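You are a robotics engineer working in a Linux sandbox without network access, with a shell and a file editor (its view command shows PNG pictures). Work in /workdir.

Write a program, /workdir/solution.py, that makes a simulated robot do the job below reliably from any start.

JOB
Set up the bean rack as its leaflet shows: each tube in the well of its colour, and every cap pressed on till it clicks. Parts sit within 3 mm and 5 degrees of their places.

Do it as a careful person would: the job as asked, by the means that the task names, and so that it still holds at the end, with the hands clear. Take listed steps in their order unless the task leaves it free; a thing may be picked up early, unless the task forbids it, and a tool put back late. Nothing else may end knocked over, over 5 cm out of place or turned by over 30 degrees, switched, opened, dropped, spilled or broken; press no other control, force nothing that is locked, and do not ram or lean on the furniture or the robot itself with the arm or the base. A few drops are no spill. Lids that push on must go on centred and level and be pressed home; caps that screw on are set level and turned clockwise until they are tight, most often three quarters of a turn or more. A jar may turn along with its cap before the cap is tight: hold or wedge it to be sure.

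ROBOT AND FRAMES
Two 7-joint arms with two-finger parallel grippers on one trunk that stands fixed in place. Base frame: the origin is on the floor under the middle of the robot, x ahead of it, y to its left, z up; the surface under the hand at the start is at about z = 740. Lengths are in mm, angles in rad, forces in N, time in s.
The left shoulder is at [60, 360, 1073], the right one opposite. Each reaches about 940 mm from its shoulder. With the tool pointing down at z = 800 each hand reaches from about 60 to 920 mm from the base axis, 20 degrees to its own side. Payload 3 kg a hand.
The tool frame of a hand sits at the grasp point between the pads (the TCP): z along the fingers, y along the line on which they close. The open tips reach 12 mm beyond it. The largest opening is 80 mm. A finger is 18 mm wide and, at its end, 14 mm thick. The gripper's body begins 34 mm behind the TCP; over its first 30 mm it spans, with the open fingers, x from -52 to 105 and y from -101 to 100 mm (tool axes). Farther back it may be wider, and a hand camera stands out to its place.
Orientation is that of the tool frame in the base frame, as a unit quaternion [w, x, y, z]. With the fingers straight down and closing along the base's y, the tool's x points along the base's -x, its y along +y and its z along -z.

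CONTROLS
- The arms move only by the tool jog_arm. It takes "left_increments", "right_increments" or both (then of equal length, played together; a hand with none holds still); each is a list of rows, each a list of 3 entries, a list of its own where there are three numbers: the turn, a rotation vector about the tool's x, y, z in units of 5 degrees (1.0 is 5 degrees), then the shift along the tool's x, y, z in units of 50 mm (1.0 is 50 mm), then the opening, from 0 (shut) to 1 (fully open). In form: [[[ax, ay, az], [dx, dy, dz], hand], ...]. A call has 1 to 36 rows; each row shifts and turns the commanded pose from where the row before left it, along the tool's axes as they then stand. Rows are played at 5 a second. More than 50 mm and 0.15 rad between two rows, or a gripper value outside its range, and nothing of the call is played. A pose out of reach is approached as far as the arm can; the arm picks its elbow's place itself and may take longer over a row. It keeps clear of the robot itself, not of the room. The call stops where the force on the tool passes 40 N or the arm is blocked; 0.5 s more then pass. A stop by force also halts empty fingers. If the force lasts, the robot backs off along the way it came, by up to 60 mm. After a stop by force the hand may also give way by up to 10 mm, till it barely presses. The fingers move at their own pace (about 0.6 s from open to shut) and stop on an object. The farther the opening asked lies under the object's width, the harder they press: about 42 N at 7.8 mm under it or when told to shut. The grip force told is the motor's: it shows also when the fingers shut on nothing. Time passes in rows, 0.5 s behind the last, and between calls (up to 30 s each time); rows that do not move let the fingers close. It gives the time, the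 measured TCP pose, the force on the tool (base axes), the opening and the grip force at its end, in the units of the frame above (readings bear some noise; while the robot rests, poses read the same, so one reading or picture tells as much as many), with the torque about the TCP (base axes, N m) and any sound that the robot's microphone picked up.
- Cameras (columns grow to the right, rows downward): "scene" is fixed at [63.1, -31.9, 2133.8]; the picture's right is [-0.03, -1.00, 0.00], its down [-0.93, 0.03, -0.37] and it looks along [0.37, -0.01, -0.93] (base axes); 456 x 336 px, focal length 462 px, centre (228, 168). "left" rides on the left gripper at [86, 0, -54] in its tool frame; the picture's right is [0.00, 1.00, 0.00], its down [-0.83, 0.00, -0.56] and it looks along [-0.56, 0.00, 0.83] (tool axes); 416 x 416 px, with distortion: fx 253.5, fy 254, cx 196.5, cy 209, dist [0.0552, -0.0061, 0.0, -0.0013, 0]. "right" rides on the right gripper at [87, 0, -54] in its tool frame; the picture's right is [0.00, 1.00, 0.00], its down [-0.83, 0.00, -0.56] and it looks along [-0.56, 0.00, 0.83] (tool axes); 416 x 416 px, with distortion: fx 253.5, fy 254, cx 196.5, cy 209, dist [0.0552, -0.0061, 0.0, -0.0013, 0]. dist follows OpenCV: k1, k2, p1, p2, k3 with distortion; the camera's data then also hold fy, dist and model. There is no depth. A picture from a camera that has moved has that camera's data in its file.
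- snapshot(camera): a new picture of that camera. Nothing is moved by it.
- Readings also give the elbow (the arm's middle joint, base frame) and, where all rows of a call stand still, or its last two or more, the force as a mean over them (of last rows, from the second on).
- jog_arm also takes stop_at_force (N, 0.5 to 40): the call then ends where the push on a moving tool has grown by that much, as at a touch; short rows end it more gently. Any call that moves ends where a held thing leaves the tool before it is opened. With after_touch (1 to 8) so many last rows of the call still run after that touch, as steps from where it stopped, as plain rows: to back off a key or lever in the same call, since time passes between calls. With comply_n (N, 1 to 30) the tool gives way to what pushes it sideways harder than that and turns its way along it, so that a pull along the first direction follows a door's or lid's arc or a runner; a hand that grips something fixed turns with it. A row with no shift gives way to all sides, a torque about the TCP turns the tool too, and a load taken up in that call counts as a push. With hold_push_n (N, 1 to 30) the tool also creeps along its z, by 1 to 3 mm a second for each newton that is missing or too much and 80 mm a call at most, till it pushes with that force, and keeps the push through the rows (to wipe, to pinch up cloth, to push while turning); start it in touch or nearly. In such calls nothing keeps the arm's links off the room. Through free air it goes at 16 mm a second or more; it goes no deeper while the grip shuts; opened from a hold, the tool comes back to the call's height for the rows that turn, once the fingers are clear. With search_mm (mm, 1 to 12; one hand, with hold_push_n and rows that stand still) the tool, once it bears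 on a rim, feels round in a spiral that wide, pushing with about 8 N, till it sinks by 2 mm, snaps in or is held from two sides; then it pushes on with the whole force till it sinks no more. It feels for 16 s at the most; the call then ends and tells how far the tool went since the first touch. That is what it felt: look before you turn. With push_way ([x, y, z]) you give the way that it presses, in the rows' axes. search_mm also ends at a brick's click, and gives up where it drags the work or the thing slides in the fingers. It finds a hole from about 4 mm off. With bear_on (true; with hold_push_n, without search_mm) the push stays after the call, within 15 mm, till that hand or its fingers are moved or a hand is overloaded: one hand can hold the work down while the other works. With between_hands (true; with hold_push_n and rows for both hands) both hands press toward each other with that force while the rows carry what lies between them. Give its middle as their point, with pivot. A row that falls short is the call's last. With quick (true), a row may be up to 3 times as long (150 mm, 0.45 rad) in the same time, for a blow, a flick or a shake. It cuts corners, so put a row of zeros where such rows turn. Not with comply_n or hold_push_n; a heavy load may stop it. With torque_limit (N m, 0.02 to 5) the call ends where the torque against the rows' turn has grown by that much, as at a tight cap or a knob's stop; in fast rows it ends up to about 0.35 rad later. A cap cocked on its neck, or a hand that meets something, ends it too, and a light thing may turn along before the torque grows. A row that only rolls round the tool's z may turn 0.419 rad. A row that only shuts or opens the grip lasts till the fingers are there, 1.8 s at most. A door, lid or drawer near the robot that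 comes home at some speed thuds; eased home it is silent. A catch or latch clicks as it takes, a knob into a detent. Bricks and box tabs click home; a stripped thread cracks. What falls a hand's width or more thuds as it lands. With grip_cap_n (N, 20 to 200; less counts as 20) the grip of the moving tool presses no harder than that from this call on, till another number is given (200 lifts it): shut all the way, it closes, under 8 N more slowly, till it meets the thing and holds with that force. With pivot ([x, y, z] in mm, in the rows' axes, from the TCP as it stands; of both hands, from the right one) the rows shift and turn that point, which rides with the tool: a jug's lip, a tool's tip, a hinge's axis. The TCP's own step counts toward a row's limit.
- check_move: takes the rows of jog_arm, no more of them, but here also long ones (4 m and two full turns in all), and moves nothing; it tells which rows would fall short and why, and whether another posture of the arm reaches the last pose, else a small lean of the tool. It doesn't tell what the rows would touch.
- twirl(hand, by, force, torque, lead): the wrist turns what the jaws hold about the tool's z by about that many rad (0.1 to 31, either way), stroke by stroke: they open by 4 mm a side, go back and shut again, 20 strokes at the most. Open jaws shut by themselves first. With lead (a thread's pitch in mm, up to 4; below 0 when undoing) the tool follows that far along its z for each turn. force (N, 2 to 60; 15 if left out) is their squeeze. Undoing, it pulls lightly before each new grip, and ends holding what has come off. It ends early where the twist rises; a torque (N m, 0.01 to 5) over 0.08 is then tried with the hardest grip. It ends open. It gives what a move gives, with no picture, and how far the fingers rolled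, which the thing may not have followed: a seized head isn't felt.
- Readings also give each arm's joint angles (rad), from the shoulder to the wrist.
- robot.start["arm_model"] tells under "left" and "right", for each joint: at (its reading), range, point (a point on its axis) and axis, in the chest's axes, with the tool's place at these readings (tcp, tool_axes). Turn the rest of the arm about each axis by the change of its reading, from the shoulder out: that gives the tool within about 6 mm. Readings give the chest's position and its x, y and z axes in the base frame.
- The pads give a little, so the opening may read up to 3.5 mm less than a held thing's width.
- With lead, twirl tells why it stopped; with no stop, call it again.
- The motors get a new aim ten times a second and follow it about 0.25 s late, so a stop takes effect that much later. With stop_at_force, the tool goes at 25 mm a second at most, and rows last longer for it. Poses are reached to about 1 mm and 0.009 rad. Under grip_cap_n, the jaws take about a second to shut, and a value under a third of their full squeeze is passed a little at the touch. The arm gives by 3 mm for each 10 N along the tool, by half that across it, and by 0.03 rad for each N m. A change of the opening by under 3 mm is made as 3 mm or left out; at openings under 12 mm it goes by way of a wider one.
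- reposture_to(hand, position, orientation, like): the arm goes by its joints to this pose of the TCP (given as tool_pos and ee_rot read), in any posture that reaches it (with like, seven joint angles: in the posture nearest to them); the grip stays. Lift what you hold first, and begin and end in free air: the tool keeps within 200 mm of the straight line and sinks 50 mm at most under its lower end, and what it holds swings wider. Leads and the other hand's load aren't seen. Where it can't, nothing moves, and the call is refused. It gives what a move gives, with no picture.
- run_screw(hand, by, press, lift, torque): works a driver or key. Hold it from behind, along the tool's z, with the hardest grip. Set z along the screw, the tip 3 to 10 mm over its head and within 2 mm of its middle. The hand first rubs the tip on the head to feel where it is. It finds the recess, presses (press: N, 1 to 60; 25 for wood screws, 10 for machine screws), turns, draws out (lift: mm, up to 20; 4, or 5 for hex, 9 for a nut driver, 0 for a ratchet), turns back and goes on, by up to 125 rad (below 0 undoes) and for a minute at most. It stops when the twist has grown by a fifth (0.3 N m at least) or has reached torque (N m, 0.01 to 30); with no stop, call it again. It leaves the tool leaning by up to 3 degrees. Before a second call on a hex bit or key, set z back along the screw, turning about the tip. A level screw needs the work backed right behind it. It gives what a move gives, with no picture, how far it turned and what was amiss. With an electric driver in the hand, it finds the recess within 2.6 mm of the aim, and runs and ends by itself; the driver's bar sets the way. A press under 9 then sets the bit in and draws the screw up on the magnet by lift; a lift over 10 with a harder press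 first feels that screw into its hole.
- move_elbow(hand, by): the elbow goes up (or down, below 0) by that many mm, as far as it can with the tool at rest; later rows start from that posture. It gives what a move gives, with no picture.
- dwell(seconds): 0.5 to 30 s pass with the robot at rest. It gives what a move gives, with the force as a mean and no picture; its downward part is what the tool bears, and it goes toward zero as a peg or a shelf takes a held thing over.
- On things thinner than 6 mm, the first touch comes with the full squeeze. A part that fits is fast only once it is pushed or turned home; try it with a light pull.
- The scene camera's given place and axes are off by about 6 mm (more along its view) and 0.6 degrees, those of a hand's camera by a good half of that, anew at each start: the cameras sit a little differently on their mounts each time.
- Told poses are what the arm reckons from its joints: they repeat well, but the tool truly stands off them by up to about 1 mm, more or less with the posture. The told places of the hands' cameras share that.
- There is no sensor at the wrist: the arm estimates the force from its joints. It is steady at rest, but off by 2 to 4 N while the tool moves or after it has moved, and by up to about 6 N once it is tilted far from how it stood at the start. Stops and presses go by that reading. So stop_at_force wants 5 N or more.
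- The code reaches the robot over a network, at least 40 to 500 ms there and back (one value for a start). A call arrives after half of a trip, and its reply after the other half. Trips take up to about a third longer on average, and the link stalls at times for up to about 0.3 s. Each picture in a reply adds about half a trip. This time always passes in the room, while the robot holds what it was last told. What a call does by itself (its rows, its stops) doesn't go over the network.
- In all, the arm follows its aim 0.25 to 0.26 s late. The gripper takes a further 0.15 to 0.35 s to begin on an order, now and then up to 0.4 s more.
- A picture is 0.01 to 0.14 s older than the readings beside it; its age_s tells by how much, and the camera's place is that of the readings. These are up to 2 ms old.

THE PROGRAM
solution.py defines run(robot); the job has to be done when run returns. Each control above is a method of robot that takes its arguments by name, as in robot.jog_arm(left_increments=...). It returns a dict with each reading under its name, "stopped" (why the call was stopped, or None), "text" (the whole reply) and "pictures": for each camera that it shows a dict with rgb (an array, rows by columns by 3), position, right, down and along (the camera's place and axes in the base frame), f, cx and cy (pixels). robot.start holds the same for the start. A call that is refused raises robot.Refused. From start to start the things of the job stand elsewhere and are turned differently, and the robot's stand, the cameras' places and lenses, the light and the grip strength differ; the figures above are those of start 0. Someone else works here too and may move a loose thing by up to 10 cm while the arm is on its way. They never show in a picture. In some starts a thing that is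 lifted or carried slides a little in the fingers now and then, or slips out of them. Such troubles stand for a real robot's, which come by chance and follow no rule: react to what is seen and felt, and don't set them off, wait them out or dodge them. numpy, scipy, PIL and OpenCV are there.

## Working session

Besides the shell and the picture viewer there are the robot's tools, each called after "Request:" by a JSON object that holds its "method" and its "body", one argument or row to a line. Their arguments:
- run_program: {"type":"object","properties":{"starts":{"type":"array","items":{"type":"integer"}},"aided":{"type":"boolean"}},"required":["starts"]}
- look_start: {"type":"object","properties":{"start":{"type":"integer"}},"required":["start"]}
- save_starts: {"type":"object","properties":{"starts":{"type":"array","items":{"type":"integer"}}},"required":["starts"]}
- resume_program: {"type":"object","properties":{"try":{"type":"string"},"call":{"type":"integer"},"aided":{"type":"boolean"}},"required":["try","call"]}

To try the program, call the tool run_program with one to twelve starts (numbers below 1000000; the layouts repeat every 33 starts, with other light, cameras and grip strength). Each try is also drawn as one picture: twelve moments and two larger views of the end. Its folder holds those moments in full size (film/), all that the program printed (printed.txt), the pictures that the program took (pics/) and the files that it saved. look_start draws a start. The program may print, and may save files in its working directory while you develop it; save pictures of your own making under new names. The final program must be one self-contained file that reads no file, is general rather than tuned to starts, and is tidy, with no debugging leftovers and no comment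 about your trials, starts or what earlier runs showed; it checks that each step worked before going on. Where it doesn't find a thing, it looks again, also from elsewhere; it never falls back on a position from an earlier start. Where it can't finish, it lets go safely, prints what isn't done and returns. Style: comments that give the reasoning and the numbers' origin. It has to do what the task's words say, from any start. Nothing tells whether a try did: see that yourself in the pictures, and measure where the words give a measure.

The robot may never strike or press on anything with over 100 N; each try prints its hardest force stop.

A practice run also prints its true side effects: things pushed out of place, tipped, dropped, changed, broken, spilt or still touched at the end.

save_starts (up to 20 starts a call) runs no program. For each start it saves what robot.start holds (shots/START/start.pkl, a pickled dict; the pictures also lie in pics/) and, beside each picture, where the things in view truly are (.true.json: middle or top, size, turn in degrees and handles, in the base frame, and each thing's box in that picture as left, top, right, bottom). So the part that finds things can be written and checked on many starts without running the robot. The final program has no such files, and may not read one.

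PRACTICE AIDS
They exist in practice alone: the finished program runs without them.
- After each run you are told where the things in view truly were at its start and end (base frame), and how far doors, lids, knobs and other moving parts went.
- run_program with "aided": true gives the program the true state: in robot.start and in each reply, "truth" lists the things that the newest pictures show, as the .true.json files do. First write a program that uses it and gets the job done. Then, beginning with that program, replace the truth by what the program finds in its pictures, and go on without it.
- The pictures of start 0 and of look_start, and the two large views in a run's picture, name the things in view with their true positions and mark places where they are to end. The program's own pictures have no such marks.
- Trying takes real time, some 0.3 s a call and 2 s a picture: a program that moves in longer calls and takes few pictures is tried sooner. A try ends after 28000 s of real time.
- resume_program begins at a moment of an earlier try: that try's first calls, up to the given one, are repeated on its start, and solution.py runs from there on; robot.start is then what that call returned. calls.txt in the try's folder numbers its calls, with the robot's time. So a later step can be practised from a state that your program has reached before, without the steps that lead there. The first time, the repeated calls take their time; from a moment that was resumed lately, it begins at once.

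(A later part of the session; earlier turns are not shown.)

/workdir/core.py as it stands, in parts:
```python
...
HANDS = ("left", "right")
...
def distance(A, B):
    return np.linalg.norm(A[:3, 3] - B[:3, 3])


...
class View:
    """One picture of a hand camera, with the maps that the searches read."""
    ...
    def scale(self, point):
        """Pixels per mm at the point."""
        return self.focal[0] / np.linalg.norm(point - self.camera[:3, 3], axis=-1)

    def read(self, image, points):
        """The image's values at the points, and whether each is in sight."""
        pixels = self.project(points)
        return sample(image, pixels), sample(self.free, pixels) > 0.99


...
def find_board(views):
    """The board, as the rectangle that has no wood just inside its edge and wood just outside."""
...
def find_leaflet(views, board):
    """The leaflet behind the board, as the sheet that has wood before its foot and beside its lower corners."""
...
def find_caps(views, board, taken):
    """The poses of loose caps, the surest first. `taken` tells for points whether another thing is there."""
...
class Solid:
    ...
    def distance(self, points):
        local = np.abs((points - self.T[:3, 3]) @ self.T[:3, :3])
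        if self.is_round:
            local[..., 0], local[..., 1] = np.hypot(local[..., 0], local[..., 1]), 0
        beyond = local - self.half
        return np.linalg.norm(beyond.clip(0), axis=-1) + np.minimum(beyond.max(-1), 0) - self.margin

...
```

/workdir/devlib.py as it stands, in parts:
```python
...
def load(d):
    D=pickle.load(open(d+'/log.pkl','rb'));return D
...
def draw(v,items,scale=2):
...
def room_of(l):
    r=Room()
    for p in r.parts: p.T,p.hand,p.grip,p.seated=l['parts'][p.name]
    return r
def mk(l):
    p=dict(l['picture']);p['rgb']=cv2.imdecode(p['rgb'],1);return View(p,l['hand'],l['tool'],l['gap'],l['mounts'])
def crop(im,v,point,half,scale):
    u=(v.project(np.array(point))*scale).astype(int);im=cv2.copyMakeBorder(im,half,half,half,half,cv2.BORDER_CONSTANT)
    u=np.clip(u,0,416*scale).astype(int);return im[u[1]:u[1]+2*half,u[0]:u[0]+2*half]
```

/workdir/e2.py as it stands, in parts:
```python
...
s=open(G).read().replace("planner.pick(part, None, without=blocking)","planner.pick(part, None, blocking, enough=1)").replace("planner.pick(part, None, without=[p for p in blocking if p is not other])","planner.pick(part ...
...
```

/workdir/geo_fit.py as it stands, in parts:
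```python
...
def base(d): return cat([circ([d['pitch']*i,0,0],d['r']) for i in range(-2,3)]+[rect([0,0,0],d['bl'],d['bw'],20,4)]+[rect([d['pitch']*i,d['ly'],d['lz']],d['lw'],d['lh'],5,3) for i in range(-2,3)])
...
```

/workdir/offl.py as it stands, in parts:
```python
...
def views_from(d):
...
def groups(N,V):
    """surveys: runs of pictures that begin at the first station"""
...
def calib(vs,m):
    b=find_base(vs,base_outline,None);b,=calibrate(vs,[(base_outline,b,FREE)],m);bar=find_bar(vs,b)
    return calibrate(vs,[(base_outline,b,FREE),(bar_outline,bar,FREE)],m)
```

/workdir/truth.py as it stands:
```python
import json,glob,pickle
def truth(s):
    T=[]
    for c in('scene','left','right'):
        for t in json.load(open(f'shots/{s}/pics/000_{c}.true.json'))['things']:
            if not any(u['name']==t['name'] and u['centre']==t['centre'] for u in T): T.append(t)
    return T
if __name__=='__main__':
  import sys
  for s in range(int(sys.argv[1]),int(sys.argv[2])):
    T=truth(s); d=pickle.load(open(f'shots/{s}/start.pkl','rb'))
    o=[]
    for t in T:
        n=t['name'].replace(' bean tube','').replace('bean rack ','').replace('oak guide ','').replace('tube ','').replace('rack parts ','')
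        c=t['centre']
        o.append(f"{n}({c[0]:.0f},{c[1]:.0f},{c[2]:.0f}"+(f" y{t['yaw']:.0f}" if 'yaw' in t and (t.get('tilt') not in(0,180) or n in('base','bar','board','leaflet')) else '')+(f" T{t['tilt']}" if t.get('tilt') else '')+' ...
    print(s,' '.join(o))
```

```bash
cd /workdir && sed -n 1,380p src/g_job.py
```

```text
# ---------------------------------------------------------------- the job

# Where the left hand looks from, as (x, y, z, yaw, tilt); the right hand mirrors it. All lie over the tallest things
# and before the leaflet. The second tour is for when something was not found.
TOURS = (((420, 230, 1080, 0, 10), (690, 260, 1040, 0, 10), (680, 280, 1020, -90, 0), (560, 120, 1020, -160, 0),
          (500, 110, 990, -70, 25), (560, 20, 990, 0, 0), (640, 160, 1020, 55, 0)),
         ((330, 80, 1050, -30, 15), (480, 330, 1060, 20, 20), (720, 330, 1050, 30, 15), (730, 60, 990, -60, 20),
          (520, 300, 1040, -120, 20)))

# How far a fit may stray from what is expected, as three shifts and three turns: for a loose part and for one on the
# rack in base axes, and for one in the fingers in tool axes.
RESTING = (30, 30, 0.7, 0.15 * DEG, 0.15 * DEG, 0.5)
LEANING = (30, 30, 0.7, DEG, DEG, 0.5)
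SEATED = (0.8, 0.8, 10, 0.7 * DEG, 0.7 * DEG, 0.5 * DEG)
ASKEW = (6, 6, 10, 15 * DEG, 15 * DEG, 5 * DEG)
GRIPPED = (0.8, 1.5, 0.8, 0.3 * DEG, 0.5 * DEG, 0.3 * DEG)
SLID = (15, 1.5, 15, 0.4 * DEG, 20 * DEG, 0.4 * DEG)

REACHES = (16, 12, 8, 5, 3, 2, 1.5)  # how far to either side edges are sought, round by round
FEW_POINTS = 15  # with fewer of its points in sight, a fit tells nothing

TOUCH = 7.0  # N; the force reading wanders by up to 4 N
STIFFNESS = 3.6  # N/mm; the arm gives by about 3 mm for each 10 N along the tool
MOST_FAILURES = 9  # for one part
MOST_SURVEYS = 4  # in a row, if they fail or find no base or no board
MOST_STEPS = 60  # five for each of the twelve parts


class Job:
    def __init__(self, robot):
        self.robot, self.arms, self.room = robot, Arms(robot), Room()
        self.planner = Planner(self.arms, self.room)
        self.mounts, self.calibrated = {hand: np.eye(4) for hand in HANDS}, False
        self.parked_joints = {}

    # ---- moving

    def has_hold(self, hand, width):
        return -5 < self.arms.gap(hand) - width < 3  # the pads give by up to 3.5 mm

    def check_hold(self, hand):
        part = self.room.held_by(hand)
        if part and not self.has_hold(hand, part.span(part.grip)):
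            part.hand = part.T = None
            raise Trouble(f"the {part.name} has left the fingers")

    def carry(self, hand, path):
        try:
            self.arms.travel(hand, path)
        finally:
            self.check_hold(hand)

    def go(self, hand, goal):
        """Goes there by a clear way. Tells whether there was one."""
        part, state = self.room.held_by(hand), self.planner.state(hand)
        opening = self.arms.gap(hand) // 4 * 4 + 8 if part else 80
        route, _ = self.planner.route(hand, state, goal, opening, self.room.solids(), part, part and part.grip)
        if route:
            self.arms.opening[hand] = 0 if part else 80
            self.carry(hand, route)
        return bool(route)

    def park(self, hand):
        """Takes the hand out of the other's way, and back to its usual posture if the elbow has wandered."""
        arms = self.arms
        here = arms.aim[hand]
        if distance(here, PARK[hand]) > 5 and not self.go(hand, PARK[hand]):  # then the joints must find their own way
            self.carry(hand, segment(here, shifted(here, Z * max(0, 1000 - here[2, 3])), 30))
        usual = self.parked_joints.setdefault(hand, arms.joints(hand))
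        if distance(arms.aim[hand], PARK[hand]) > 5 or np.abs(arms.joints(hand) - usual).max() > 0.5:
            arms.reposture(hand, PARK[hand], usual)
            self.check_hold(hand)

    def untwist(self):
        """An upper arm that has turned far, bit by bit or to offer a part, would go on to turn right over."""
        for hand in HANDS:
            if abs(self.arms.joints(hand)[2]) > 1:
                self.park(hand)

    # ---- looking

    def look(self, hand):
        reply = self.arms.note(self.robot.snapshot(camera=hand))
        return View(reply["pictures"][hand], hand, self.arms.pose(hand), self.arms.gap(hand), self.mounts)

    def hide_around(self, view, T, but=()):
        """Takes what is held, and the parts that stand between the camera and the pose T, out of the picture."""
        eye = view.camera[:3, 3]
        for part in self.room.parts:
            if part.hand:
                part.T = self.arms.pose(part.hand) @ part.grip
            if part.T is not None and part not in but and part is not self.room.base and (
                    part.hand or np.linalg.norm(part.T[:3, 3] - eye) < np.linalg.norm(T[:3, 3] - eye) - 10):
                view.hide(part.skin(part.T))
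        return view

    def tour(self, hand, stations):
        self.park(OTHER[hand])
        self.untwist()
        views = []
        for station in stations:
            with suppress(Trouble):  # a picture less does no harm
                if self.go(hand, station):
                    views.append(self.look(hand))
        part = self.room.held_by(hand)
        for view in views if part else ():
            view.hide(part.skin(view.tool @ part.grip))
        return views

    def rack_views(self):
        """Two close pictures of the rack from its side, low enough to show the bands under the caps."""
        base = self.room.base.T
        away = base[:3, 1] * np.sign(base[0, 1])
        stations = [tool_pose(apply(base, (x, 0, 175)) - 45 * away, np.arctan2(away[1], away[0])) for x in (-65, 65)]
        hand = min(HANDS, key=lambda h: (bool(self.room.held_by(h)), distance(self.arms.aim[h], base)))
        return self.tour(hand, stations)

    def survey(self):
        """Finds everything anew."""
        room, views = self.room, []
        for part in [part for part in room.parts if part.hand]:
            with suppress(Trouble):  # it would hide much, and might fall on the way, which the base must not
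                (self.let_go if part is room.base else self.leave)(part)
        for stations in TOURS:
            for hand in HANDS:
                s = SIDE[hand]
                views += self.tour(hand, [tool_pose((x, s * y, z), s * yaw * DEG, tilt * DEG)
                                          for x, y, z, yaw, tilt in stations])
            self.take_stock(views)
            if room.leaflet is not None and all(part.hand or part.T is not None for part in room.parts):
                break
        if room.board is None or room.base.T is None:
            raise Trouble("the board or the base was not found")

    def take_stock(self, views):
        room, base, bar = self.room, self.room.base, self.room.bar
        last_seen = base.T
        for part in room.standing():
            part.T = part.T if part.seated else None
        if not base.hand:
            base.T = find_base(views, rack_outline if bar.seated else base_outline, last_seen if base.seated else None)
        if base.T is None:
            base.seated = bar.seated
            return
        if base.seated and not bar.seated and distance(base.T, last_seen) > 20:
            base.seated = False
        if base.seated:
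            self.check_seats()
        if not self.calibrated:  # roughly, to find the bar by
            base.T, = calibrate(views, [(base_outline, base.T, FREE)], self.mounts)
        if not (bar.hand or bar.seated) and bar.T is None:
            bar.T = find_bar(views, base.T)
        if not self.calibrated and bar.T is not None:
            base.T, bar.T = calibrate(views, [(base_outline, base.T, FREE), (bar_outline, bar.T, FREE)], self.mounts)
            self.calibrated = True
        board = find_board(views)
        if board is None:
            return
        leaflet = find_leaflet(views, board)
        room.board, room.leaflet = board, room.leaflet if leaflet is None else leaflet
        room.wood = wood_plan(views, TABLE)
        for tube in room.tubes:
            if tube.T is None:
                tube.T = find_tube(views, tube.colour)
        for part in room.standing():
            if not part.seated and part is not base:
                part.settle()
        solids = room.solids()[4:]
        caps = find_caps(views, board, lambda spot: min(s.distance(spot) for s in solids) < 7)
        for cap, T in zip([cap for cap in room.caps if cap.T is None], caps):
            cap.T = T

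    def check_seats(self):
        """Sees which parts are in the rack. A seated bar and a cap that has clicked cannot come off by themselves."""
        room, views = self.room, self.rack_views()
        for part in room.parts[1:]:
            if part.hand or not room.under(part).seated:
                continue
            seat = room.seat_of(part)
            if part.seated and part in room.tubes:
                # Without its band no edge of that colour is found at all.
                band = part.fit(views, seat, SEATED, outline=tube_outline(part.colour, in_rack=True))
                part.seated = band.share > 0.15 or band.points < FEW_POINTS
                part.T = seat if part.seated else None
            elif part.seated and (part is room.bar or part.clicked):
                part.T = seat
            else:
                self.see_on_rack(part, views)

    def see_on_rack(self, part, views):
        """Sees whether the part is at its seat, and whether it is down there or stuck higher or askew."""
        seat, outline = self.room.seat_of(part), part.seated_outline
        if isinstance(part, Tube) and stands_on_its_foil(views, part.colour, seat):
            part.T, part.seated, part.turned = seat @ REVERSED, False, True
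            return
        results = [part.fit(views, shifted(seat, Z * rise), SEATED, outline=outline) for rise in (-4, 0, 5, 10)]
        T = best_pose([result for result in results if result.points > FEW_POINTS], part.seated_share)
        if T is None and part not in self.room.tubes:
            T = best_pose([part.fit(views, shifted(seat, Z * rise), ASKEW) for rise in (4, 12)], 0.75)
        part.seated = T is not None and part.displacement(shifted(T, Z * max(0, seat[2, 3] - T[2, 3])), seat) < 4
        if T is not None and T[2, 3] > seat[2, 3] - 6.5:  # lower down, a bare tube's end passes for a cap
            part.T = T
        else:
            part.T, part.seated = None, False

    def look_again(self, part, view):
        """Fits a loose part in a close picture."""
        if isinstance(part, Tube) and self.room.bar.seated and distance(part.T, self.room.seat_of(part)) < 10:
            return  # the rack hides much of it, but holds it in place
        flat = np.abs(part.T[2, :3]).max() > np.cos(2 * DEG) or isinstance(part, Tube)
        self.hide_around(view, part.T, but=[part])
        # A wide search finds a part that has moved a little, but may take a near edge for a faint one beyond it.
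        slack = RESTING if flat else LEANING
        T, share, points = best_match(part.fit([view], part.T, slack, REACHES[first:]) for first in (4, 2, 0))
        if share < 0.45 or points < FEW_POINTS:
            raise Trouble(f"the {part.name} is not where it was")
        if isinstance(part, Cap) and hollowness([view], T) > 0:
            T = part.fit([view], T @ REVERSED, slack, REACHES[4:]).T
        part.T = T

    def see_grip(self, part, view):
        """Sees how the part sits in the fingers. It counts as slid only if that matches the picture clearly better."""
        def merit(result):  # the share alone would favour poses that show few edges
            return (result.share - 0.3) * result.points

        tool = self.arms.pose(part.hand)
        best = unslid = part.fit([view], tool @ part.grip, GRIPPED, REACHES[4:], tool, outline=part.held_outline)
        for angle, along, across in itertools.product((0, -10, 10, -20, 20), (0, 6, 12, 18, -6), (0, -7, 7)):
            start = tool @ pose((across, 0, along), turn(Y * angle * DEG)) @ part.grip
            slid = part.fit([view], start, SLID, REACHES[3:], tool, outline=part.held_outline)
            clearly_better = merit(slid) > max(merit(best), 1.12 * merit(unslid) + 3)
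            if clearly_better and slid.share > part.slid_share and slid.points > 25:
                best = slid
            if best.share > 0.85 and best.points > 0.85 * unslid.points:
                break
        if best.share > part.held_share:
            part.grip = inverse(tool) @ best.T

    def see_seat(self, part, view):
        """Sees where exactly the part has to go, with the camera that has just seen the part."""
        room = self.room
        if isinstance(part, Cap):
            under, outline, slack = part.tube, part.tube.seated_outline, (4, 4, 1, DEG, DEG, DEG)
        else:
            under, slack = room.base, (4, 4, 1, 0.1 * DEG, 0.1 * DEG, DEG)
            outline = rack_outline if room.bar.seated else base_outline
            for tube in [tube for tube in room.tubes if tube.seated]:
                view.hide(tube.skin(tube.T))
        self.hide_around(view, room.seat_of(part), but=[under, room.bar] if room.bar.seated else [under])
        T, share, points = under.fit([view], under.T, slack, REACHES[3:], outline=outline)
        if points < FEW_POINTS:
            return  # hidden, so the last sight of it has to do; lowering feels whether that was right
        if share < (0.25 if isinstance(part, Cap) else 0.3):  # a dark band in the hand's shadow shows no edges
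            raise Trouble(f"the seat of the {part.name} is not where it was")
        under.T = T

    # ---- handling

    def move_in(self, hand, tool):
        """Moves the fingers in along their own line, feeling for the last 45 mm. Tells whether they got there."""
        arms, near = self.arms, tool @ pose(-Z * 45)
        stop = arms.line(hand, near, 15) or arms.line(hand, tool, 5, stop_at_force=TOUCH)
        return not stop or distance(arms.pose(hand), tool) < 3

    def close_on(self, part, hand, tool):
        """Moves the open fingers in, shuts them, and sees that they have the part. Returns the grip."""
        arms, back = self.arms, self.arms.aim[hand]
        arrived = self.move_in(hand, tool)
        if arrived and part is self.room.base:  # get all of the block that there is
            arms.line(hand, shifted(tool, -Z * 6), 1, stop_at_force=TOUCH)
            arms.line(hand, shifted(arms.aim[hand], Z * 1.0))
        if arrived:
            opening = arms.opening[hand]
            arms.grip(hand, 0)
            if self.has_hold(hand, part.span(inverse(tool) @ part.T)):
                return part.squared(inverse(arms.pose(hand)) @ part.T)
            arms.grip(hand, opening)
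        arms.line(hand, back, 15)
        raise Trouble(f"the fingers missed the {part.name}")

    def approach(self, part, move):
        """Goes to where the move's last stretch begins, and looks. Returns the tool's goal, if the move still holds."""
        hand, relative = move.hand, inverse(part.T) @ move.tool
        self.park(OTHER[hand])
        self.arms.opening[hand] = move.opening
        self.carry(hand, move.route)
        self.look_again(part, self.look(hand))
        tool = part.T @ relative
        holds = distance(tool, move.tool) < 12 and angle_between(tool, move.tool) < 8 * DEG and is_clear(
            hand_skin(move.opening), segment(self.arms.aim[hand], tool, 12), self.room.solids(), -1.5)
        return tool if holds else None

    def take(self, part, places):
        self.untwist()
        for _ in range(5):
            move = self.planner.pick(part, places)
            if move is None:
                self.make_room(part)
            elif (tool := self.approach(part, move)) is not None:
                hand = move.hand
                part.grip, part.hand = self.close_on(part, hand, tool), hand
                self.carry(hand, segment(self.arms.aim[hand], shifted(self.arms.aim[hand], Z * 12), 5))
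                return
        raise Trouble(f"there is no way to take the {part.name}")

    def neighbours(self, T, within, but):
        """The loose parts round a pose, the nearest first."""
        near = [p for p in self.room.standing() if not p.seated and p is not but and distance(p.T, T) < within]
        return sorted(near, key=lambda p: distance(p.T, T))

    def put_aside(self, parts, away_from=None):
        """Moves the first of the parts that can be taken. Returns it, or None."""
        part = next((p for p in parts if self.planner.pick(p, None, enough=1)), None)
        if part:
            self.take(part, None)
            self.leave(part, away_from)
        return part

    def make_room(self, part):
        """Puts aside one of the loose parts that keep the hand from this one, or else pushes them apart."""
        near = self.neighbours(part.T, 260, part)
        if self.planner.pick(part, None, near, enough=1):
            blocking = list(near)
            for other in sorted(near[::-1], key=lambda p: p.is_round):  # spare the long ones first, then the far ones
                if self.planner.pick(part, None, [p for p in blocking if p is not other], enough=1):
                    blocking.remove(other)
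            if self.put_aside(blocking, part.T):
                return
        if self.shove(part):
            return
        for other in near:  # these may be in the way of a push
            close = other.is_round and not is_clear(bare(other.skin(other.T)), [np.eye(4)], part.solids(), 60)
            if close and (self.put_aside([other], part.T) or self.shove(other)):
                return
        part.failures += 2
        raise Trouble(f"the {part.name} is out of reach")

    def shove(self, part):
        """Pushes a part to where it can be taken. Tells whether there was a way."""
        arms, move = self.arms, self.planner.shove(part)
        tool = move and self.approach(part, move)
        if tool is not None:
            hand, way = move.hand, unit(move.stroke)
            if self.move_in(hand, tool):  # the fingers now stand about 3 mm short of the part
                arms.line(hand, shifted(tool, move.stroke + 3 * way), 5, stop_at_force=part.weight + TOUCH)
                part.T = shifted(part.T, arms.pose(hand)[:3, 3] - tool[:3, 3] - 3 * way)
                arms.line(hand, shifted(arms.aim[hand], -2 * way))
            self.carry(hand, segment(arms.aim[hand], backed(arms.aim[hand]), 15))
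            self.look_again(part, self.look(hand))
        return move is not None

    def see_offer(self, part, taker):
        """Sees the part in the giver's fingers with the taker's camera, and which end of a tube comes first."""
        arms, giver, view = self.arms, part.hand, self.look(taker)
        for box in hand_boxes(arms.gap(giver))[:4]:
            view.hide(apply(arms.pose(giver), corners(box)))
        self.see_grip(part, view)
        if isinstance(part, Tube) and not part.turned and not shows_foil(view, arms.pose(giver) @ part.grip):
            part.grip, part.turned = part.grip @ TUBE_REVERSED, True  # just once, as foil may mirror something dark
        part.T = arms.pose(giver) @ part.grip

    def hand_over(self, part, places):
        """Turns the part the right way up by passing it to the other hand. Tells whether there was a way."""
        arms, giver, taker = self.arms, part.hand, OTHER[part.hand]
        for _ in range(3):
            self.park(taker)
            moves = filter(None, (self.planner.handover(part, places, meeting) for meeting in MEETINGS))
            move = next(moves, None)
            if move is None:
                break
            planned = part.grip
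            self.carry(giver, move.route[0])
            self.see_grip(part, self.look(giver))
            if part.displacement(planned, part.grip) > 6:
                continue
            grasp = inverse(arms.aim[giver] @ planned) @ move.tool
            arms.opening[taker] = move.opening
            self.carry(taker, move.route[1])
```

```bash
cd /workdir && cat devlib.py; cat t33.py; ls runs | cut -c1-3 | sort | uniq -c | tr '\n' ' '; ls runs/023_start1019 runs/026_start147
```

```text
import sys,glob,pickle,json,re,time
src=''.join(open(f).read() for f in sorted(glob.glob('/workdir/src/*.py')))
open('/workdir/core.py','w').write(src)
from core import *
import core
np.set_printoptions(suppress=True,precision=1,linewidth=200)
from truth import truth as _truth
def truth(s):
    s%=33;T=_truth(s)
    if s<7: T+= [t for t in _truth(s+33) if not any(u['name']==t['name'] for u in T)]
    return T
def load(d):
    D=pickle.load(open(d+'/log.pkl','rb'));return D
def surveys(): return [(int(d.split('start')[1]),d) for d in sorted(glob.glob('runs/007_*'))]
def views_of(log,mounts=None):
    m=mounts or {h:np.eye(4) for h in HANDS}
    return [View(l['picture'],l['hand'],l['tool'],l['gap'],m) for l in log],m
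def draw(v,items,scale=2):
    im=cv2.resize(v.rgb[...,::-1].astype(np.uint8),None,fx=scale,fy=scale,interpolation=cv2.INTER_CUBIC)
    for outline,T in items:
        for p in outline(inverse(T)[:3]@v.camera[:,3]):
            if len(p[0]):
                q=v.project(apply(T,p[0]));ok=sample(v.free,q)>.99
                for u,o in zip(q,ok):
                    if np.isfinite(u).all(): cv2.circle(im,tuple(np.round(((u+.5)*scale-.5)*8).astype(int)),8,(0,255,0) if o else (0,0,255),-1,cv2.LINE_AA,3)
    return im
def get(T,n): return [t for t in T if t['name'].startswith(n)]
def yawof(v): return np.degrees(np.arctan2(v[1],v[0]))
def run_views(d):
    L=load(d)['log'];V=[]
    for l in L:
        p=dict(l['picture']);p['rgb']=cv2.imdecode(p['rgb'],1);V.append(View(p,l['hand'],l['tool'],l['gap'],l['mounts']))
    return L,V
def room_of(l):
    r=Room()
    for p in r.parts: p.T,p.hand,p.grip,p.seated=l['parts'][p.name]
    return r
def mk(l):
    p=dict(l['picture']);p['rgb']=cv2.imdecode(p['rgb'],1);return View(p,l['hand'],l['tool'],l['gap'],l['mounts'])
def crop(im,v,point,half,scale):
    u=(v.project(np.array(point))*scale).astype(int);im=cv2.copyMakeBorder(im,half,half,half,half,cv2.BORDER_CONSTANT)
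    u=np.clip(u,0,416*scale).astype(int);return im[u[1]:u[1]+2*half,u[0]:u[0]+2*half]
from devlib import *
# t33.py DIR views... : pictures with the outlines the program believed
d=sys.argv[1];L=load(d)['log'];ims=[]
for i in map(int,sys.argv[2:]):
    l=L[i];v=mk(l);r=room_of(l);items=[]
    for p in r.parts:
        T=(l['tool'] if p.hand==l['hand'] else L[i-1]['tool'])@p.grip if p.hand else p.T
        if T is not None and (p.hand or not p.seated): items.append((p.outline,T))
    im=draw(v,items,2);cv2.putText(im,f"{i} {l['tag']} #{l['call']}",(5,20),0,.7,(0,255,255),2);ims.append(im)
    print(i,l['tag'],[(t['name'][:8],np.round(t['centre']).tolist(),t['tilt']) for t in (l['truth'] or []) if np.linalg.norm(np.array(t['centre'])-apply(l['tool'],(0,0,60)))<75])
cv2.imwrite('m.png',np.hstack(ims))
      1 002       1 004       1 005       1 006      12 007       1 008       1 009       3 010       2 011       1 012       1 013       1 014       1 015       3 016      12 017      12 018       9 019      10 020      12 021      11 022      12 023       1 024       1 025      12 026      12 027      12 028 runs/023_start1019:
calls.txt
film
film.png
pics
printed.txt
solution.py

runs/026_start147:
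calls.txt
dbg.txt
film
film.png
log.pkl
pics
printed.txt
solution.py
```

```bash
cd /workdir && cat > t42.py <<'E'
from offl import *
N,V,get,m=views_from('runs/028_start1012');G=groups(N,V)
print([[len(x) for x in g] for g in G])
vs=[get(n) for n in G[0][0]];b=calib(vs,m)
vs=[get(n) for n in G[4][0]+G[4][1]]
pickle.dump(m,open('m1012.pkl','wb'))
rows=[]
for P in ((720,117,765),(476,-43,758)):
    P=np.array(P,float);near=[v for v in vs if v.scale(P)>.45 and v.read(v.free,P)[1]]
    near=sorted(near,key=lambda v:-v.scale(P))[:12]
    ims=[crop(draw(v,[],3),v,P,100,3) for v in near]
    while len(ims)<12: ims.append(0*ims[0])
    rows+= [np.hstack(ims[:6]),np.hstack(ims[6:])]
cv2.imwrite('m.png',np.vstack(rows))
E
OMP_NUM_THREADS=1 python3 t42.py
```

```text
[[14, 0], [14, 8], [14, 8], [14, 8], [14, 8], [14, 8], [14, 8], [14, 8], [14, 8], [14, 8], [14, 8], [14, 8], [14, 8], [14, 8]]
```

View /workdir/m.png

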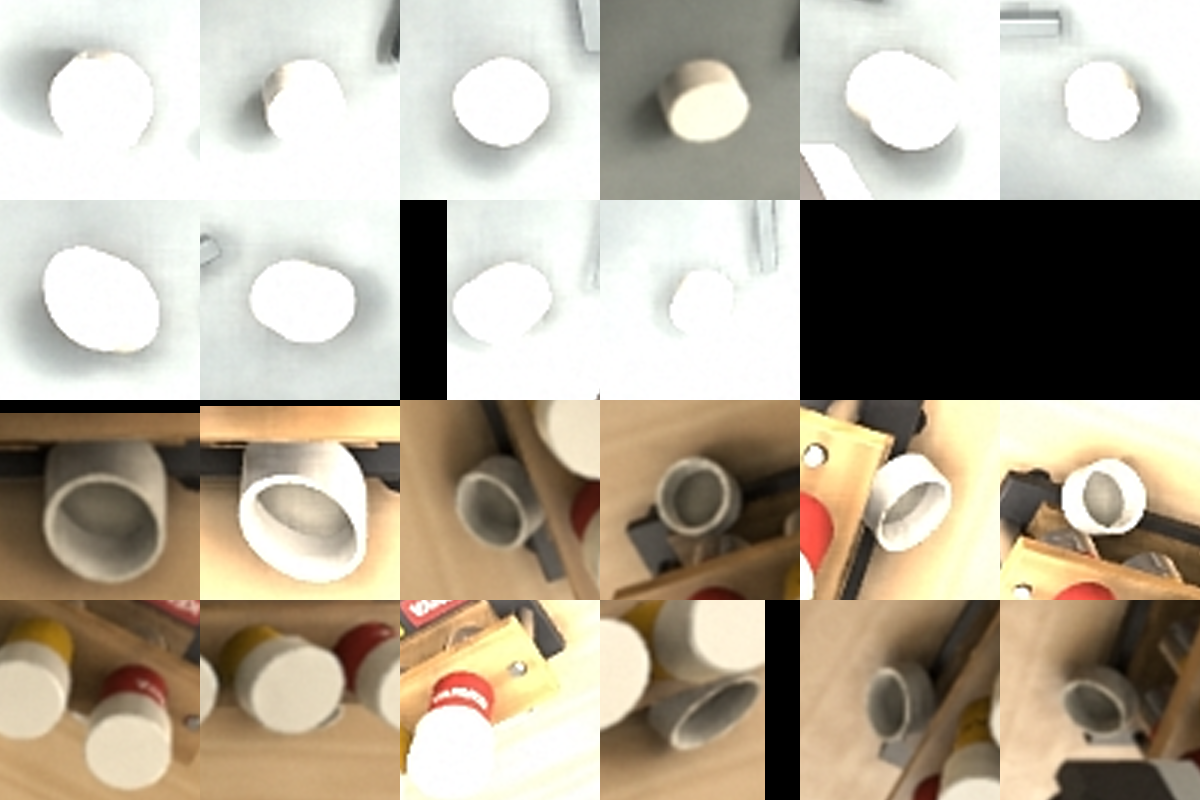

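```bash
cd /workdir && cat tr.py; echo ------; cat tr2.py; echo -----; cat truth.py; echo ----; cat dev_job.py; for r in 017 018 019 020 021 022 023 026 027 028; do echo $r $(ls -d runs/${r}_*/log.pkl 2>/dev/null | wc -l) $(ls runs/${r}_*/pics/*.png | wc -l); done; df -h . | tail -1
```

```text
import sys,re
# tr.py dir [n_before] [max troubles] : context of each trouble
d=sys.argv[1];nb=int(sys.argv[2]) if len(sys.argv)>2 else 7;mx=int(sys.argv[3]) if len(sys.argv)>3 else 3;sk=int(sys.argv[4]) if len(sys.argv)>4 else 0
L=open(d+'/dbg.txt').read().split('\n');last=-1;n=0
L=[re.sub(r'stopped in row (\d+).*',r'stop\1',re.sub(r' +',' ',l)).replace('jog_arm ','').replace('cap for the ','cap:') for l in L]
for k,l in enumerate(L):
    if '!! step' in l or '!! survey' in l:
        n+=1
        if n<=sk: continue
        if n>mx+sk: break
        for x in L[max(last+1,k-nb):k+1]: print(x[:150])
        print();last=k
------
import sys,re
# tr2.py dir from_call to_call : compact log
d=sys.argv[1];a,b=int(sys.argv[2]),int(sys.argv[3]);n=0;prev=None
for l in open(d+'/dbg.txt'):
    m=re.search(r'#(\d+)',l);n=int(m.group(1)) if m else n
    if a<=n<=b:
        l=re.sub(r'stopped in row (\d+).*',r'stop\1',re.sub(r' +',' ',l.rstrip())).replace('jog_arm ','').replace('cap for the ','cap:')
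        key=re.match(r' fit (see_grip|see_on_rack|look_again) v\d+',l);key=key and key.group(0)
        if not(key and key==prev): print(l[:int(sys.argv[4]) if len(sys.argv)>4 else 130])
        prev=key
-----
import json,glob,pickle
def truth(s):
    T=[]
    for c in('scene','left','right'):
        for t in json.load(open(f'shots/{s}/pics/000_{c}.true.json'))['things']:
            if not any(u['name']==t['name'] and u['centre']==t['centre'] for u in T): T.append(t)
    return T
if __name__=='__main__':
  import sys
  for s in range(int(sys.argv[1]),int(sys.argv[2])):
    T=truth(s); d=pickle.load(open(f'shots/{s}/start.pkl','rb'))
    o=[]
    for t in T:
        n=t['name'].replace(' bean tube','').replace('bean rack ','').replace('oak guide ','').replace('tube ','').replace('rack parts ','')
        c=t['centre']
        o.append(f"{n}({c[0]:.0f},{c[1]:.0f},{c[2]:.0f}"+(f" y{t['yaw']:.0f}" if 'yaw' in t and (t.get('tilt') not in(0,180) or n in('base','bar','board','leaflet')) else '')+(f" T{t['tilt']}" if t.get('tilt') else '')+')')
    print(s,' '.join(o))
----

import pickle,time,sys,traceback
np.set_printoptions(suppress=True,precision=1,linewidth=200)
LOG=[];JOGS=[];DBG=open('dbg.txt','w',buffering=1)
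def dbg(*a): print(*a,file=DBG)
def caller(n=2): return sys._getframe(n).f_code.co_name
def tdesc(T):
    l,y=lean_and_yaw(T);return f"{T[:3,3]} y{y/DEG:.0f} l{lean_of(T)/DEG:.0f}"
_fit=fit
def fit(views,outline,start,*a,**k):
    r=_fit(views,outline,start,*a,**k);c=caller();c=caller(3) if c=='fit' else c;c=caller(4) if c=='<listcomp>' and caller(4)=='see_on_rack' else c
    if c in('look_again','see_grip','see_seat','see_on_rack','see_offer','check_seats','recheck'):
        F=views[0].tool if c=='see_grip' else np.eye(4)
        dbg(f"    fit {c} v{len(LOG)-1} d{F[:3,:3].T@(r[0]-start)[:3,3]} r{F[:3,:3].T@rotvec(r[0][:3,:3]@start[:3,:3].T)/DEG} sh{r[1]:.2f} n{r[2]}")
    return r
_lead=foil_end_lead
def foil_end_lead(views,T):
    r=_lead(views,T)
    if caller()!='settle_tube': dbg(f"    lead {caller()} {r:.2f}")
    return r
_hol=hollowness
def hollowness(views,T):
    r=_hol(views,T)
    if caller()!='settle_cap': dbg(f"    hollow {caller()} {r:.2f}")
    return r
_sf=shows_foil
def shows_foil(v,T):
    r=_sf(v,T);dbg('    foil',r);return r
CAP=560
class Proxy:
    def __init__(s,robot): s.r=robot;s.start=robot.start;s.Refused=robot.Refused;s.n=0
    def __getattr__(s,name):
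        def f(**k):
            s.n+=1
            if s.n>CAP: raise KeyboardInterrupt
            r=getattr(s.r,name)(**k);s.last=r
            if name!='snapshot':
                if caller(3)=='grip' and caller(4)=='close_on': dbg('    grip gaps',r['left_finger_gap'],r['right_finger_gap'])
                h='left' if 'left_increments' in k or k.get('hand')=='left' else 'right'
                if r['stopped'] or r.get('heard') or name!='jog_arm' or caller(4)=='press': dbg(f"    #{s.n} {name} {h} {np.array(r[h+'_tool_pos'])} F{np.array(r[h+'_force'])} gap{r[h+'_finger_gap']} {r.get('heard') or ''} {(r['stopped'] or '')[:110]}")
            return r
        return f
_play=Arms.play
def play(self,hand,path,**o):
    q=self.joints(hand);T0=self.aim[hand];r=_play(self,hand,path,**o)
    JOGS.append((hand,q,T0,path,self.joints(hand),r))
    if not r and not o and distance(self.pose(hand),path[-1])>3 and caller()!='press': dbg('    SHORT',hand,tdesc(self.pose(hand)),'wanted',tdesc(path[-1]),self.joints(hand))
    return r
Arms.play=play
class DevJob(Job):
    def look(self,hand):
        reply=self.arms.note(self.robot.snapshot(camera=hand));p=dict(reply['pictures'][hand])
        v=View(p,hand,self.arms.pose(hand),self.arms.gap(hand),self.mounts)
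        p['rgb']=cv2.imencode('.png',p['rgb'])[1]
        LOG.append(dict(hand=hand,picture=p,tool=v.tool,gap=self.arms.gap(hand),tag=caller(),truth=reply.get('truth'),call=self.robot.n,mounts=dict(self.mounts),
            parts={x.name:(x.T,x.hand,x.grip,x.seated) for x in self.room.parts}))
        return v
def trace(name):
    f=getattr(Job,name)
    def g(self,*a,**k):
        t=time.process_time()
        dbg(f"{'' if name in('step','survey') else '  '}#{self.robot.n} t{self.arms.readings['clock']:.0f} {name}",*[x.name for x in a if isinstance(x,Part)],*[x for x in a if isinstance(x,str)],*[tdesc(x) for x in a if name=='close_on' and isinstance(x,np.ndarray)])
        try: r=f(self,*a,**k)
        except Exception as e: dbg('  !!',name,repr(e)[:200] if isinstance(e,(Trouble,self.robot.Refused)) else 'EXC'+traceback.format_exc());raise
        if name=='hand_over': dbg('    ->',r)
        if name=='close_on': dbg('    gap',self.arms.gap(a[1]),'grip',r[:3,3],'q',self.arms.joints(a[1]))
        if name=='lower': dbg('    ->',r,'left',(self.arms.pose(a[0].hand)-a[1]@inverse(a[0].grip))[:3,3],tdesc(self.arms.pose(a[0].hand)))
        if name=='survey': dbg('  '+' '.join(f"{x.name[:3]}"+('*' if x.seated else '')+('None' if x.T is None else f"{x.T[:3,3].round().astype(int)}z{x.T[2,2]:.1f}") for x in self.room.parts))
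        return r
    setattr(DevJob,name,g)
for n in 'survey step close_on shove make_room hand_over lower press leave press_again check_seats'.split(): trace(n)
def run(robot):
    job=DevJob(Proxy(robot))
    try:
        job.do();job.finish()
    except KeyboardInterrupt: print('call cap')
    except Exception: dbg(traceback.format_exc());print('EXC',traceback.format_exc()[-150:])
    finally:
        dbg('END calls',job.robot.n,'clock',job.arms.readings['clock'],'pics',len(LOG),'cpu',round(time.process_time()))
        pickle.dump(dict(log=LOG,jogs=JOGS,start={k:v for k,v in robot.start.items() if k!='pictures'}),open('log.pkl','wb'))
017 12 1761
018 12 1293
019 9 1799
020 10 861
021 12 904
022 11 779
023 0 2107
026 12 630
027 0 856
028 0 1222
/dev/vda        252G  7.7G   74G  10% /
```

```bash
cd /workdir && cat > t43.py <<'E'
import glob,cv2,numpy as np,os
out=[]
for d in sorted(glob.glob('runs/0[012]*_start*')):
    r=[]
    for h in ('left','right'):
        fs=sorted(glob.glob(d+f'/pics/*_{h}.png'))[1:8]
        if len(fs)<7: break
        r.append(np.mean([(cv2.imread(f).min(2)>250).mean() for f in fs]))
    if len(r)==2: out.append((max(r),d[5:],np.round(r,2)))
out.sort(key=lambda o:-o[0]);print(len(out))
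for o in out[:25]: print(o[1],o[2])
E
python3 t43.py
```

```text
132
028_start1012 [0.21 0.  ]
018_start84 [0.04 0.  ]
007_start45 [0.   0.03]
026_start141 [0.02 0.  ]
020_start131 [0.01 0.01]
028_start1004 [0.01 0.  ]
021_start106 [0.01 0.01]
028_start1003 [0.   0.01]
021_start103 [0.01 0.  ]
019_start94 [0.01 0.  ]
022_start117 [0.01 0.  ]
027_start993 [0.01 0.  ]
021_start108 [0.01 0.  ]
019_start91 [0.01 0.  ]
022_start118 [0.01 0.  ]
027_start999 [0.01 0.  ]
027_start995 [0.01 0.  ]
021_start110 [0.01 0.  ]
028_start1008 [0. 0.]
023_start1014 [0. 0.]
023_start1017 [0. 0.]
023_start1018 [0. 0.]
023_start1015 [0. 0.]
026_start147 [0. 0.]
017_start69 [0. 0.]
```

```bash
cd /workdir && cat > mkset.py <<'E'
from devlib import *
S=[]
for d in sorted(glob.glob('runs/0[12]*_start*')):
    try: L=load(d)['log']
    except Exception: continue
    if int(d[5:8])<16 or not L or not L[0].get('truth'): continue
    i=0;k=0
    while i<len(L):
        if L[i]['tag']!='tour': i+=1;continue
        j=i
        while j<len(L) and L[j]['tag']=='tour': j+=1
        if j-i>=12 and j<len(L):
            idx=[n for n in range(i,j) if L[n]['tool'][2,3]>980][:22 if j-i>=22 else 14]
            caps={}
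            for n in idx:
                for t in L[n]['truth']:
                    if 'cap' in t['name']: caps[(t['name'],)+tuple(np.round(np.array(t['centre'])/8))]=t
            S.append(dict(d=d,k=k,views=[{a:L[n][a] for a in('hand','picture','tool','gap')} for n in idx],mounts=L[j]['mounts'],parts=L[j]['parts'],caps=list(caps.values())));k+=1
        i=j
print(len(S),sum(s['k']==0 for s in S));print(S[0]['caps'][:2])
import collections;print(collections.Counter(s['d'][5:8] for s in S))
pickle.dump(S,open('capset.pkl','wb'))
E
OMP_NUM_THREADS=1 python3 mkset.py; ls -la capset.pkl
```

```text
237 83
[{'name': 'tube cap', 'centre': [818.0, 76.0, 749.0], 'size': [36.0, 36.0, 18.0], 'yaw': 168.0, 'tilt': 180, 'foot_top_z': [740.0, 758.0]}, {'name': 'tube cap', 'centre': [682.0, -238.0, 765.0], 'size': [36.0, 36.0, 18.0], 'yaw': 89.0, 'tilt': 0, 'foot_top_z': [756.0, 774.0]}]
Counter({'017': 40, '019': 38, '018': 37, '016': 34, '026': 26, '020': 22, '021': 21, '022': 17, '024': 1, '025': 1})
-rw-r--r-- 1 agent agent 829080015 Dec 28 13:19 capset.pkl
```

```bash
cd /workdir && cat > splitset.py <<'E'
import pickle,os
S=pickle.load(open('capset.pkl','rb'));os.makedirs('capset',exist_ok=True)
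for n,s in enumerate(S): pickle.dump(s,open(f'capset/{n:03}.pkl','wb'))
os.remove('capset.pkl')
E
python3 splitset.py
cat > capeval.py <<'E'
from devlib import *
import multiprocessing as mp,os
cv2.setNumThreads(1)
def setup(n,gains=(1,1)):
    s=pickle.load(open(f'capset/{n:03}.pkl','rb'));vs=[]
    for l in s['views']:
        p=dict(l['picture']);g=gains[HANDS.index(l['hand'])];rgb=cv2.imdecode(p['rgb'],1).astype(np.float32)
        p['rgb']=np.clip(rgb*g,0,255).astype(np.uint8);vs.append(View(p,l['hand'],l['tool'],l['gap'],s['mounts']))
    r=room_of(s)
    for c in r.caps:
        if not c.seated: c.T=None
    if 'board' not in s:
        v0=[mk(dict(l,mounts=s['mounts'])) for l in s['views']];s['board']=find_board(v0);s['leaflet']=None if s['board'] is None else find_leaflet(v0,s['board'])
        pickle.dump(s,open(f'capset/{n:03}.pkl','wb'))
    r.board,r.leaflet=s['board'],s['leaflet']
    return s,vs,r
def loose(s):
    out=[]
    for t in s['caps']:
        if 700<t['centre'][2]<800 and all(np.linalg.norm(np.subtract(t['centre'],u['centre']))>15 for u in out): out.append(t)
    return out
def call(vs,r):
    if hasattr(core,'Room') and hasattr(Room,'is_taken'): return core.find_caps(vs,r)
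    solids=r.solids()[4:];return find_caps(vs,r.board,lambda spot:min(x.distance(spot) for x in solids)<7)
def one(a):
    n,gains=a;s,vs,r=setup(n,gains)
    if r.board is None or r.base.T is None: return n,None
    t=time.process_time();caps=call(vs,r);t=time.process_time()-t
    tr=loose(s);res=[];used=set();want=sum(not c.seated and not c.hand for c in r.caps)
    for t_ in tr:
        d=[np.linalg.norm(T[:3,3]-t_['centre']) for T in caps];k=int(np.argmin(d)) if d else None
        if k is None or d[k]>12: res.append(('miss',t_['centre'],t_['tilt']));continue
        used.add(k);tilt=np.degrees(np.arccos(np.clip(caps[k][2,2],-1,1)))
        if k>=want: res.append(('late',t_['centre'],t_['tilt']))
        elif d[k]>4.5 or abs(tilt-t_['tilt'])>20: res.append(('off',t_['centre'],t_['tilt'],round(d[k],1),round(tilt)))
    res+=[('false' if k<want else 'extra',T[:3,3].round().tolist(),round(T[2,2],1)) for k,T in enumerate(caps) if k not in used]
    return n,(s['d'][5:],s['k'],len(tr),res,t)
if __name__=='__main__':
    gains=tuple(map(float,sys.argv[1].split(',')));sel=sys.argv[2];tag=sys.argv[3]
    N=len(glob.glob('capset/*.pkl'));ns=range(N) if sel=='all' else range(0,N,int(sel[1:])) if sel[0]=='s' else list(map(int,sel.split(',')))
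    with mp.Pool(2) as P: R=dict(P.map(one,[(n,gains) for n in ns],chunksize=1))
    pickle.dump(R,open(f'ce_{tag}.pkl','wb'));import collections
    ok=[v for v in R.values() if v];print('surveys',len(ok),'caps',sum(v[2] for v in ok),dict(collections.Counter(x[0] for v in ok for x in v[3])),'cpu',round(np.mean([v[4] for v in ok]),1))
    if len(sys.argv)>4:
        seen=set()
        for n,v in R.items():
            for x in (v[3] if v else []):
                key=(v[0],x[0],tuple(np.round(np.array(x[1])/15)))
                if key not in seen and x[0]!='extra': print(n,v[0],v[1],*x)
                seen.add(key)
E
time OMP_NUM_THREADS=1 python3 capeval.py 1,1 all old v
```

```text
Still running in the background as job /tmp/bash_jobs.1000/02cc16e34b04 (pid 13493).
```

```bash
cd /workdir; cat /tmp/bash_jobs.1000/02cc16e34b04/stdout; tail -5 /tmp/bash_jobs.1000/02cc16e34b04/stderr
```

```text
surveys 237 caps 1043 {'extra': 4, 'miss': 15, 'false': 22, 'off': 1} cpu 5.6
36 017_start66 2 miss [590.0, 266.0, 765.0] 180
40 017_start68 1 miss [664.0, -279.0, 765.0] 0
40 017_start68 1 miss [532.0, -266.0, 765.0] 0
40 017_start68 1 miss [497.0, -23.0, 758.0] 35
40 017_start68 1 miss [586.0, -186.0, 765.0] 0
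40 017_start68 1 miss [660.0, -81.0, 765.0] 0
40 017_start68 1 miss [654.0, -366.0, 749.0] 0
57 017_start72 1 miss [472.0, -169.0, 749.0] 0
57 017_start72 1 miss [463.0, -26.0, 749.0] 0
70 017_start77 3 miss [717.0, -271.0, 765.0] 0
102 018_start87 3 miss [548.0, -115.0, 765.0] 0
127 019_start93 2 false [836.0, -248.0, 765.0] 1.0
127 019_start93 2 false [709.0, -280.0, 765.0] 1.0
127 019_start93 2 false [594.0, -312.0, 749.0] -1.0
127 019_start93 2 false [566.0, -62.0, 749.0] -1.0
127 019_start93 2 false [506.0, -231.0, 749.0] -1.0
128 019_start93 3 false [606.0, -149.0, 759.0] -0.0
138 019_start95 1 miss [785.0, 128.0, 757.0] 33
138 019_start95 1 off [526.0, -173.0, 765.0] 0 11.6 3
138 019_start95 1 miss [507.0, -234.0, 758.0] 38
140 019_start95 3 false [508.0, -234.0, 757.0] 0.8
140 019_start95 3 false [526.0, -173.0, 765.0] 1.0
140 019_start95 3 false [482.0, -85.0, 749.0] 1.0
140 019_start95 3 false [488.0, -149.0, 749.0] 1.0
140 019_start95 3 false [795.0, 133.0, 749.0] 1.0
194 022_start113 1 false [716.0, -273.0, 765.0] 1.0
194 022_start113 1 false [569.0, -276.0, 765.0] 1.0
194 022_start113 1 false [453.0, 3.0, 749.0] -1.0
194 022_start113 1 false [569.0, -184.0, 765.0] 1.0
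210 025_start1019 0 miss [420.0, -110.0, 749.0] 1
210 025_start1019 0 false [348.0, -550.0, 759.0] -0.4
214 026_start134 1 miss [661.0, -80.0, 766.0] 3

real	14m15.904s
user	27m47.892s
sys	0m13.964s
```

```bash
cd /workdir && cat > t44.py <<'E'
from capeval import *
rows=[]
for a in sys.argv[2:]:
    n,*P=a.split(',');P=np.array(P,float);s,vs,r=setup(int(n),tuple(map(float,sys.argv[1].split(','))))
    near=sorted([v for v in vs if v.scale(P)>.45 and v.read(v.free,P)[1]],key=lambda v:-v.scale(P))[:9]
    ims=[crop(draw(v,[],2),v,P,64,2).copy() for v in near]
    while len(ims)<9: ims.append(np.zeros((128,128,3),np.uint8))
    cv2.putText(ims[0],n,(2,14),0,.5,(0,255,255),1);rows.append(np.hstack(ims))
    print(n,'taken',round(min(x.distance(P) for x in r.solids()[4:]),1),[t['centre'] for t in loose(s)])
cv2.imwrite('m.png',np.vstack(rows))
E
OMP_NUM_THREADS=1 python3 t44.py 1,1 36,590,266,765 40,586,-186,765 57,472,-169,749 57,463,-26,749 70,717,-271,765 102,548,-115,765 138,785,128,757 138,507,-234,758 210,420,-110,749 214,661,-80,766
```

```text
36 taken 256.2 [[492.0, -90.0, 757.0], [675.0, -169.0, 765.0], [511.0, -277.0, 757.0], [682.0, -238.0, 765.0], [590.0, 266.0, 765.0]]
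40 taken 41.2 [[664.0, -279.0, 765.0], [532.0, -266.0, 765.0], [497.0, -23.0, 758.0], [586.0, -186.0, 765.0], [660.0, -81.0, 765.0], [654.0, -366.0, 749.0]]
57 taken 13.3 [[568.0, -296.0, 765.0], [472.0, -169.0, 749.0], [463.0, -26.0, 749.0], [627.0, -177.0, 765.0], [732.0, -320.0, 765.0]]
57 taken 6.6 [[568.0, -296.0, 765.0], [472.0, -169.0, 749.0], [463.0, -26.0, 749.0], [627.0, -177.0, 765.0], [732.0, -320.0, 765.0]]
70 taken 90.5 [[730.0, -207.0, 765.0], [458.0, -205.0, 749.0], [638.0, -254.0, 765.0], [717.0, -271.0, 765.0], [544.0, -291.0, 765.0]]
102 taken 164.1 [[534.0, -202.0, 765.0], [548.0, -115.0, 765.0]]
138 taken 18.2 [[785.0, 128.0, 757.0], [526.0, -173.0, 765.0], [498.0, -4.0, 758.0], [507.0, -234.0, 758.0], [497.0, -100.0, 758.0]]
138 taken 142.6 [[785.0, 128.0, 757.0], [526.0, -173.0, 765.0], [498.0, -4.0, 758.0], [507.0, -234.0, 758.0], [497.0, -100.0, 758.0]]
210 taken 6.6 [[785.0, 129.0, 757.0], [526.0, -173.0, 765.0], [374.0, -15.0, 749.0], [507.0, -234.0, 758.0], [420.0, -110.0, 749.0]]
214 taken 5.2 [[664.0, -279.0, 765.0], [532.0, -266.0, 765.0], [497.0, -23.0, 758.0], [586.0, -186.0, 765.0], [661.0, -80.0, 766.0]]
```

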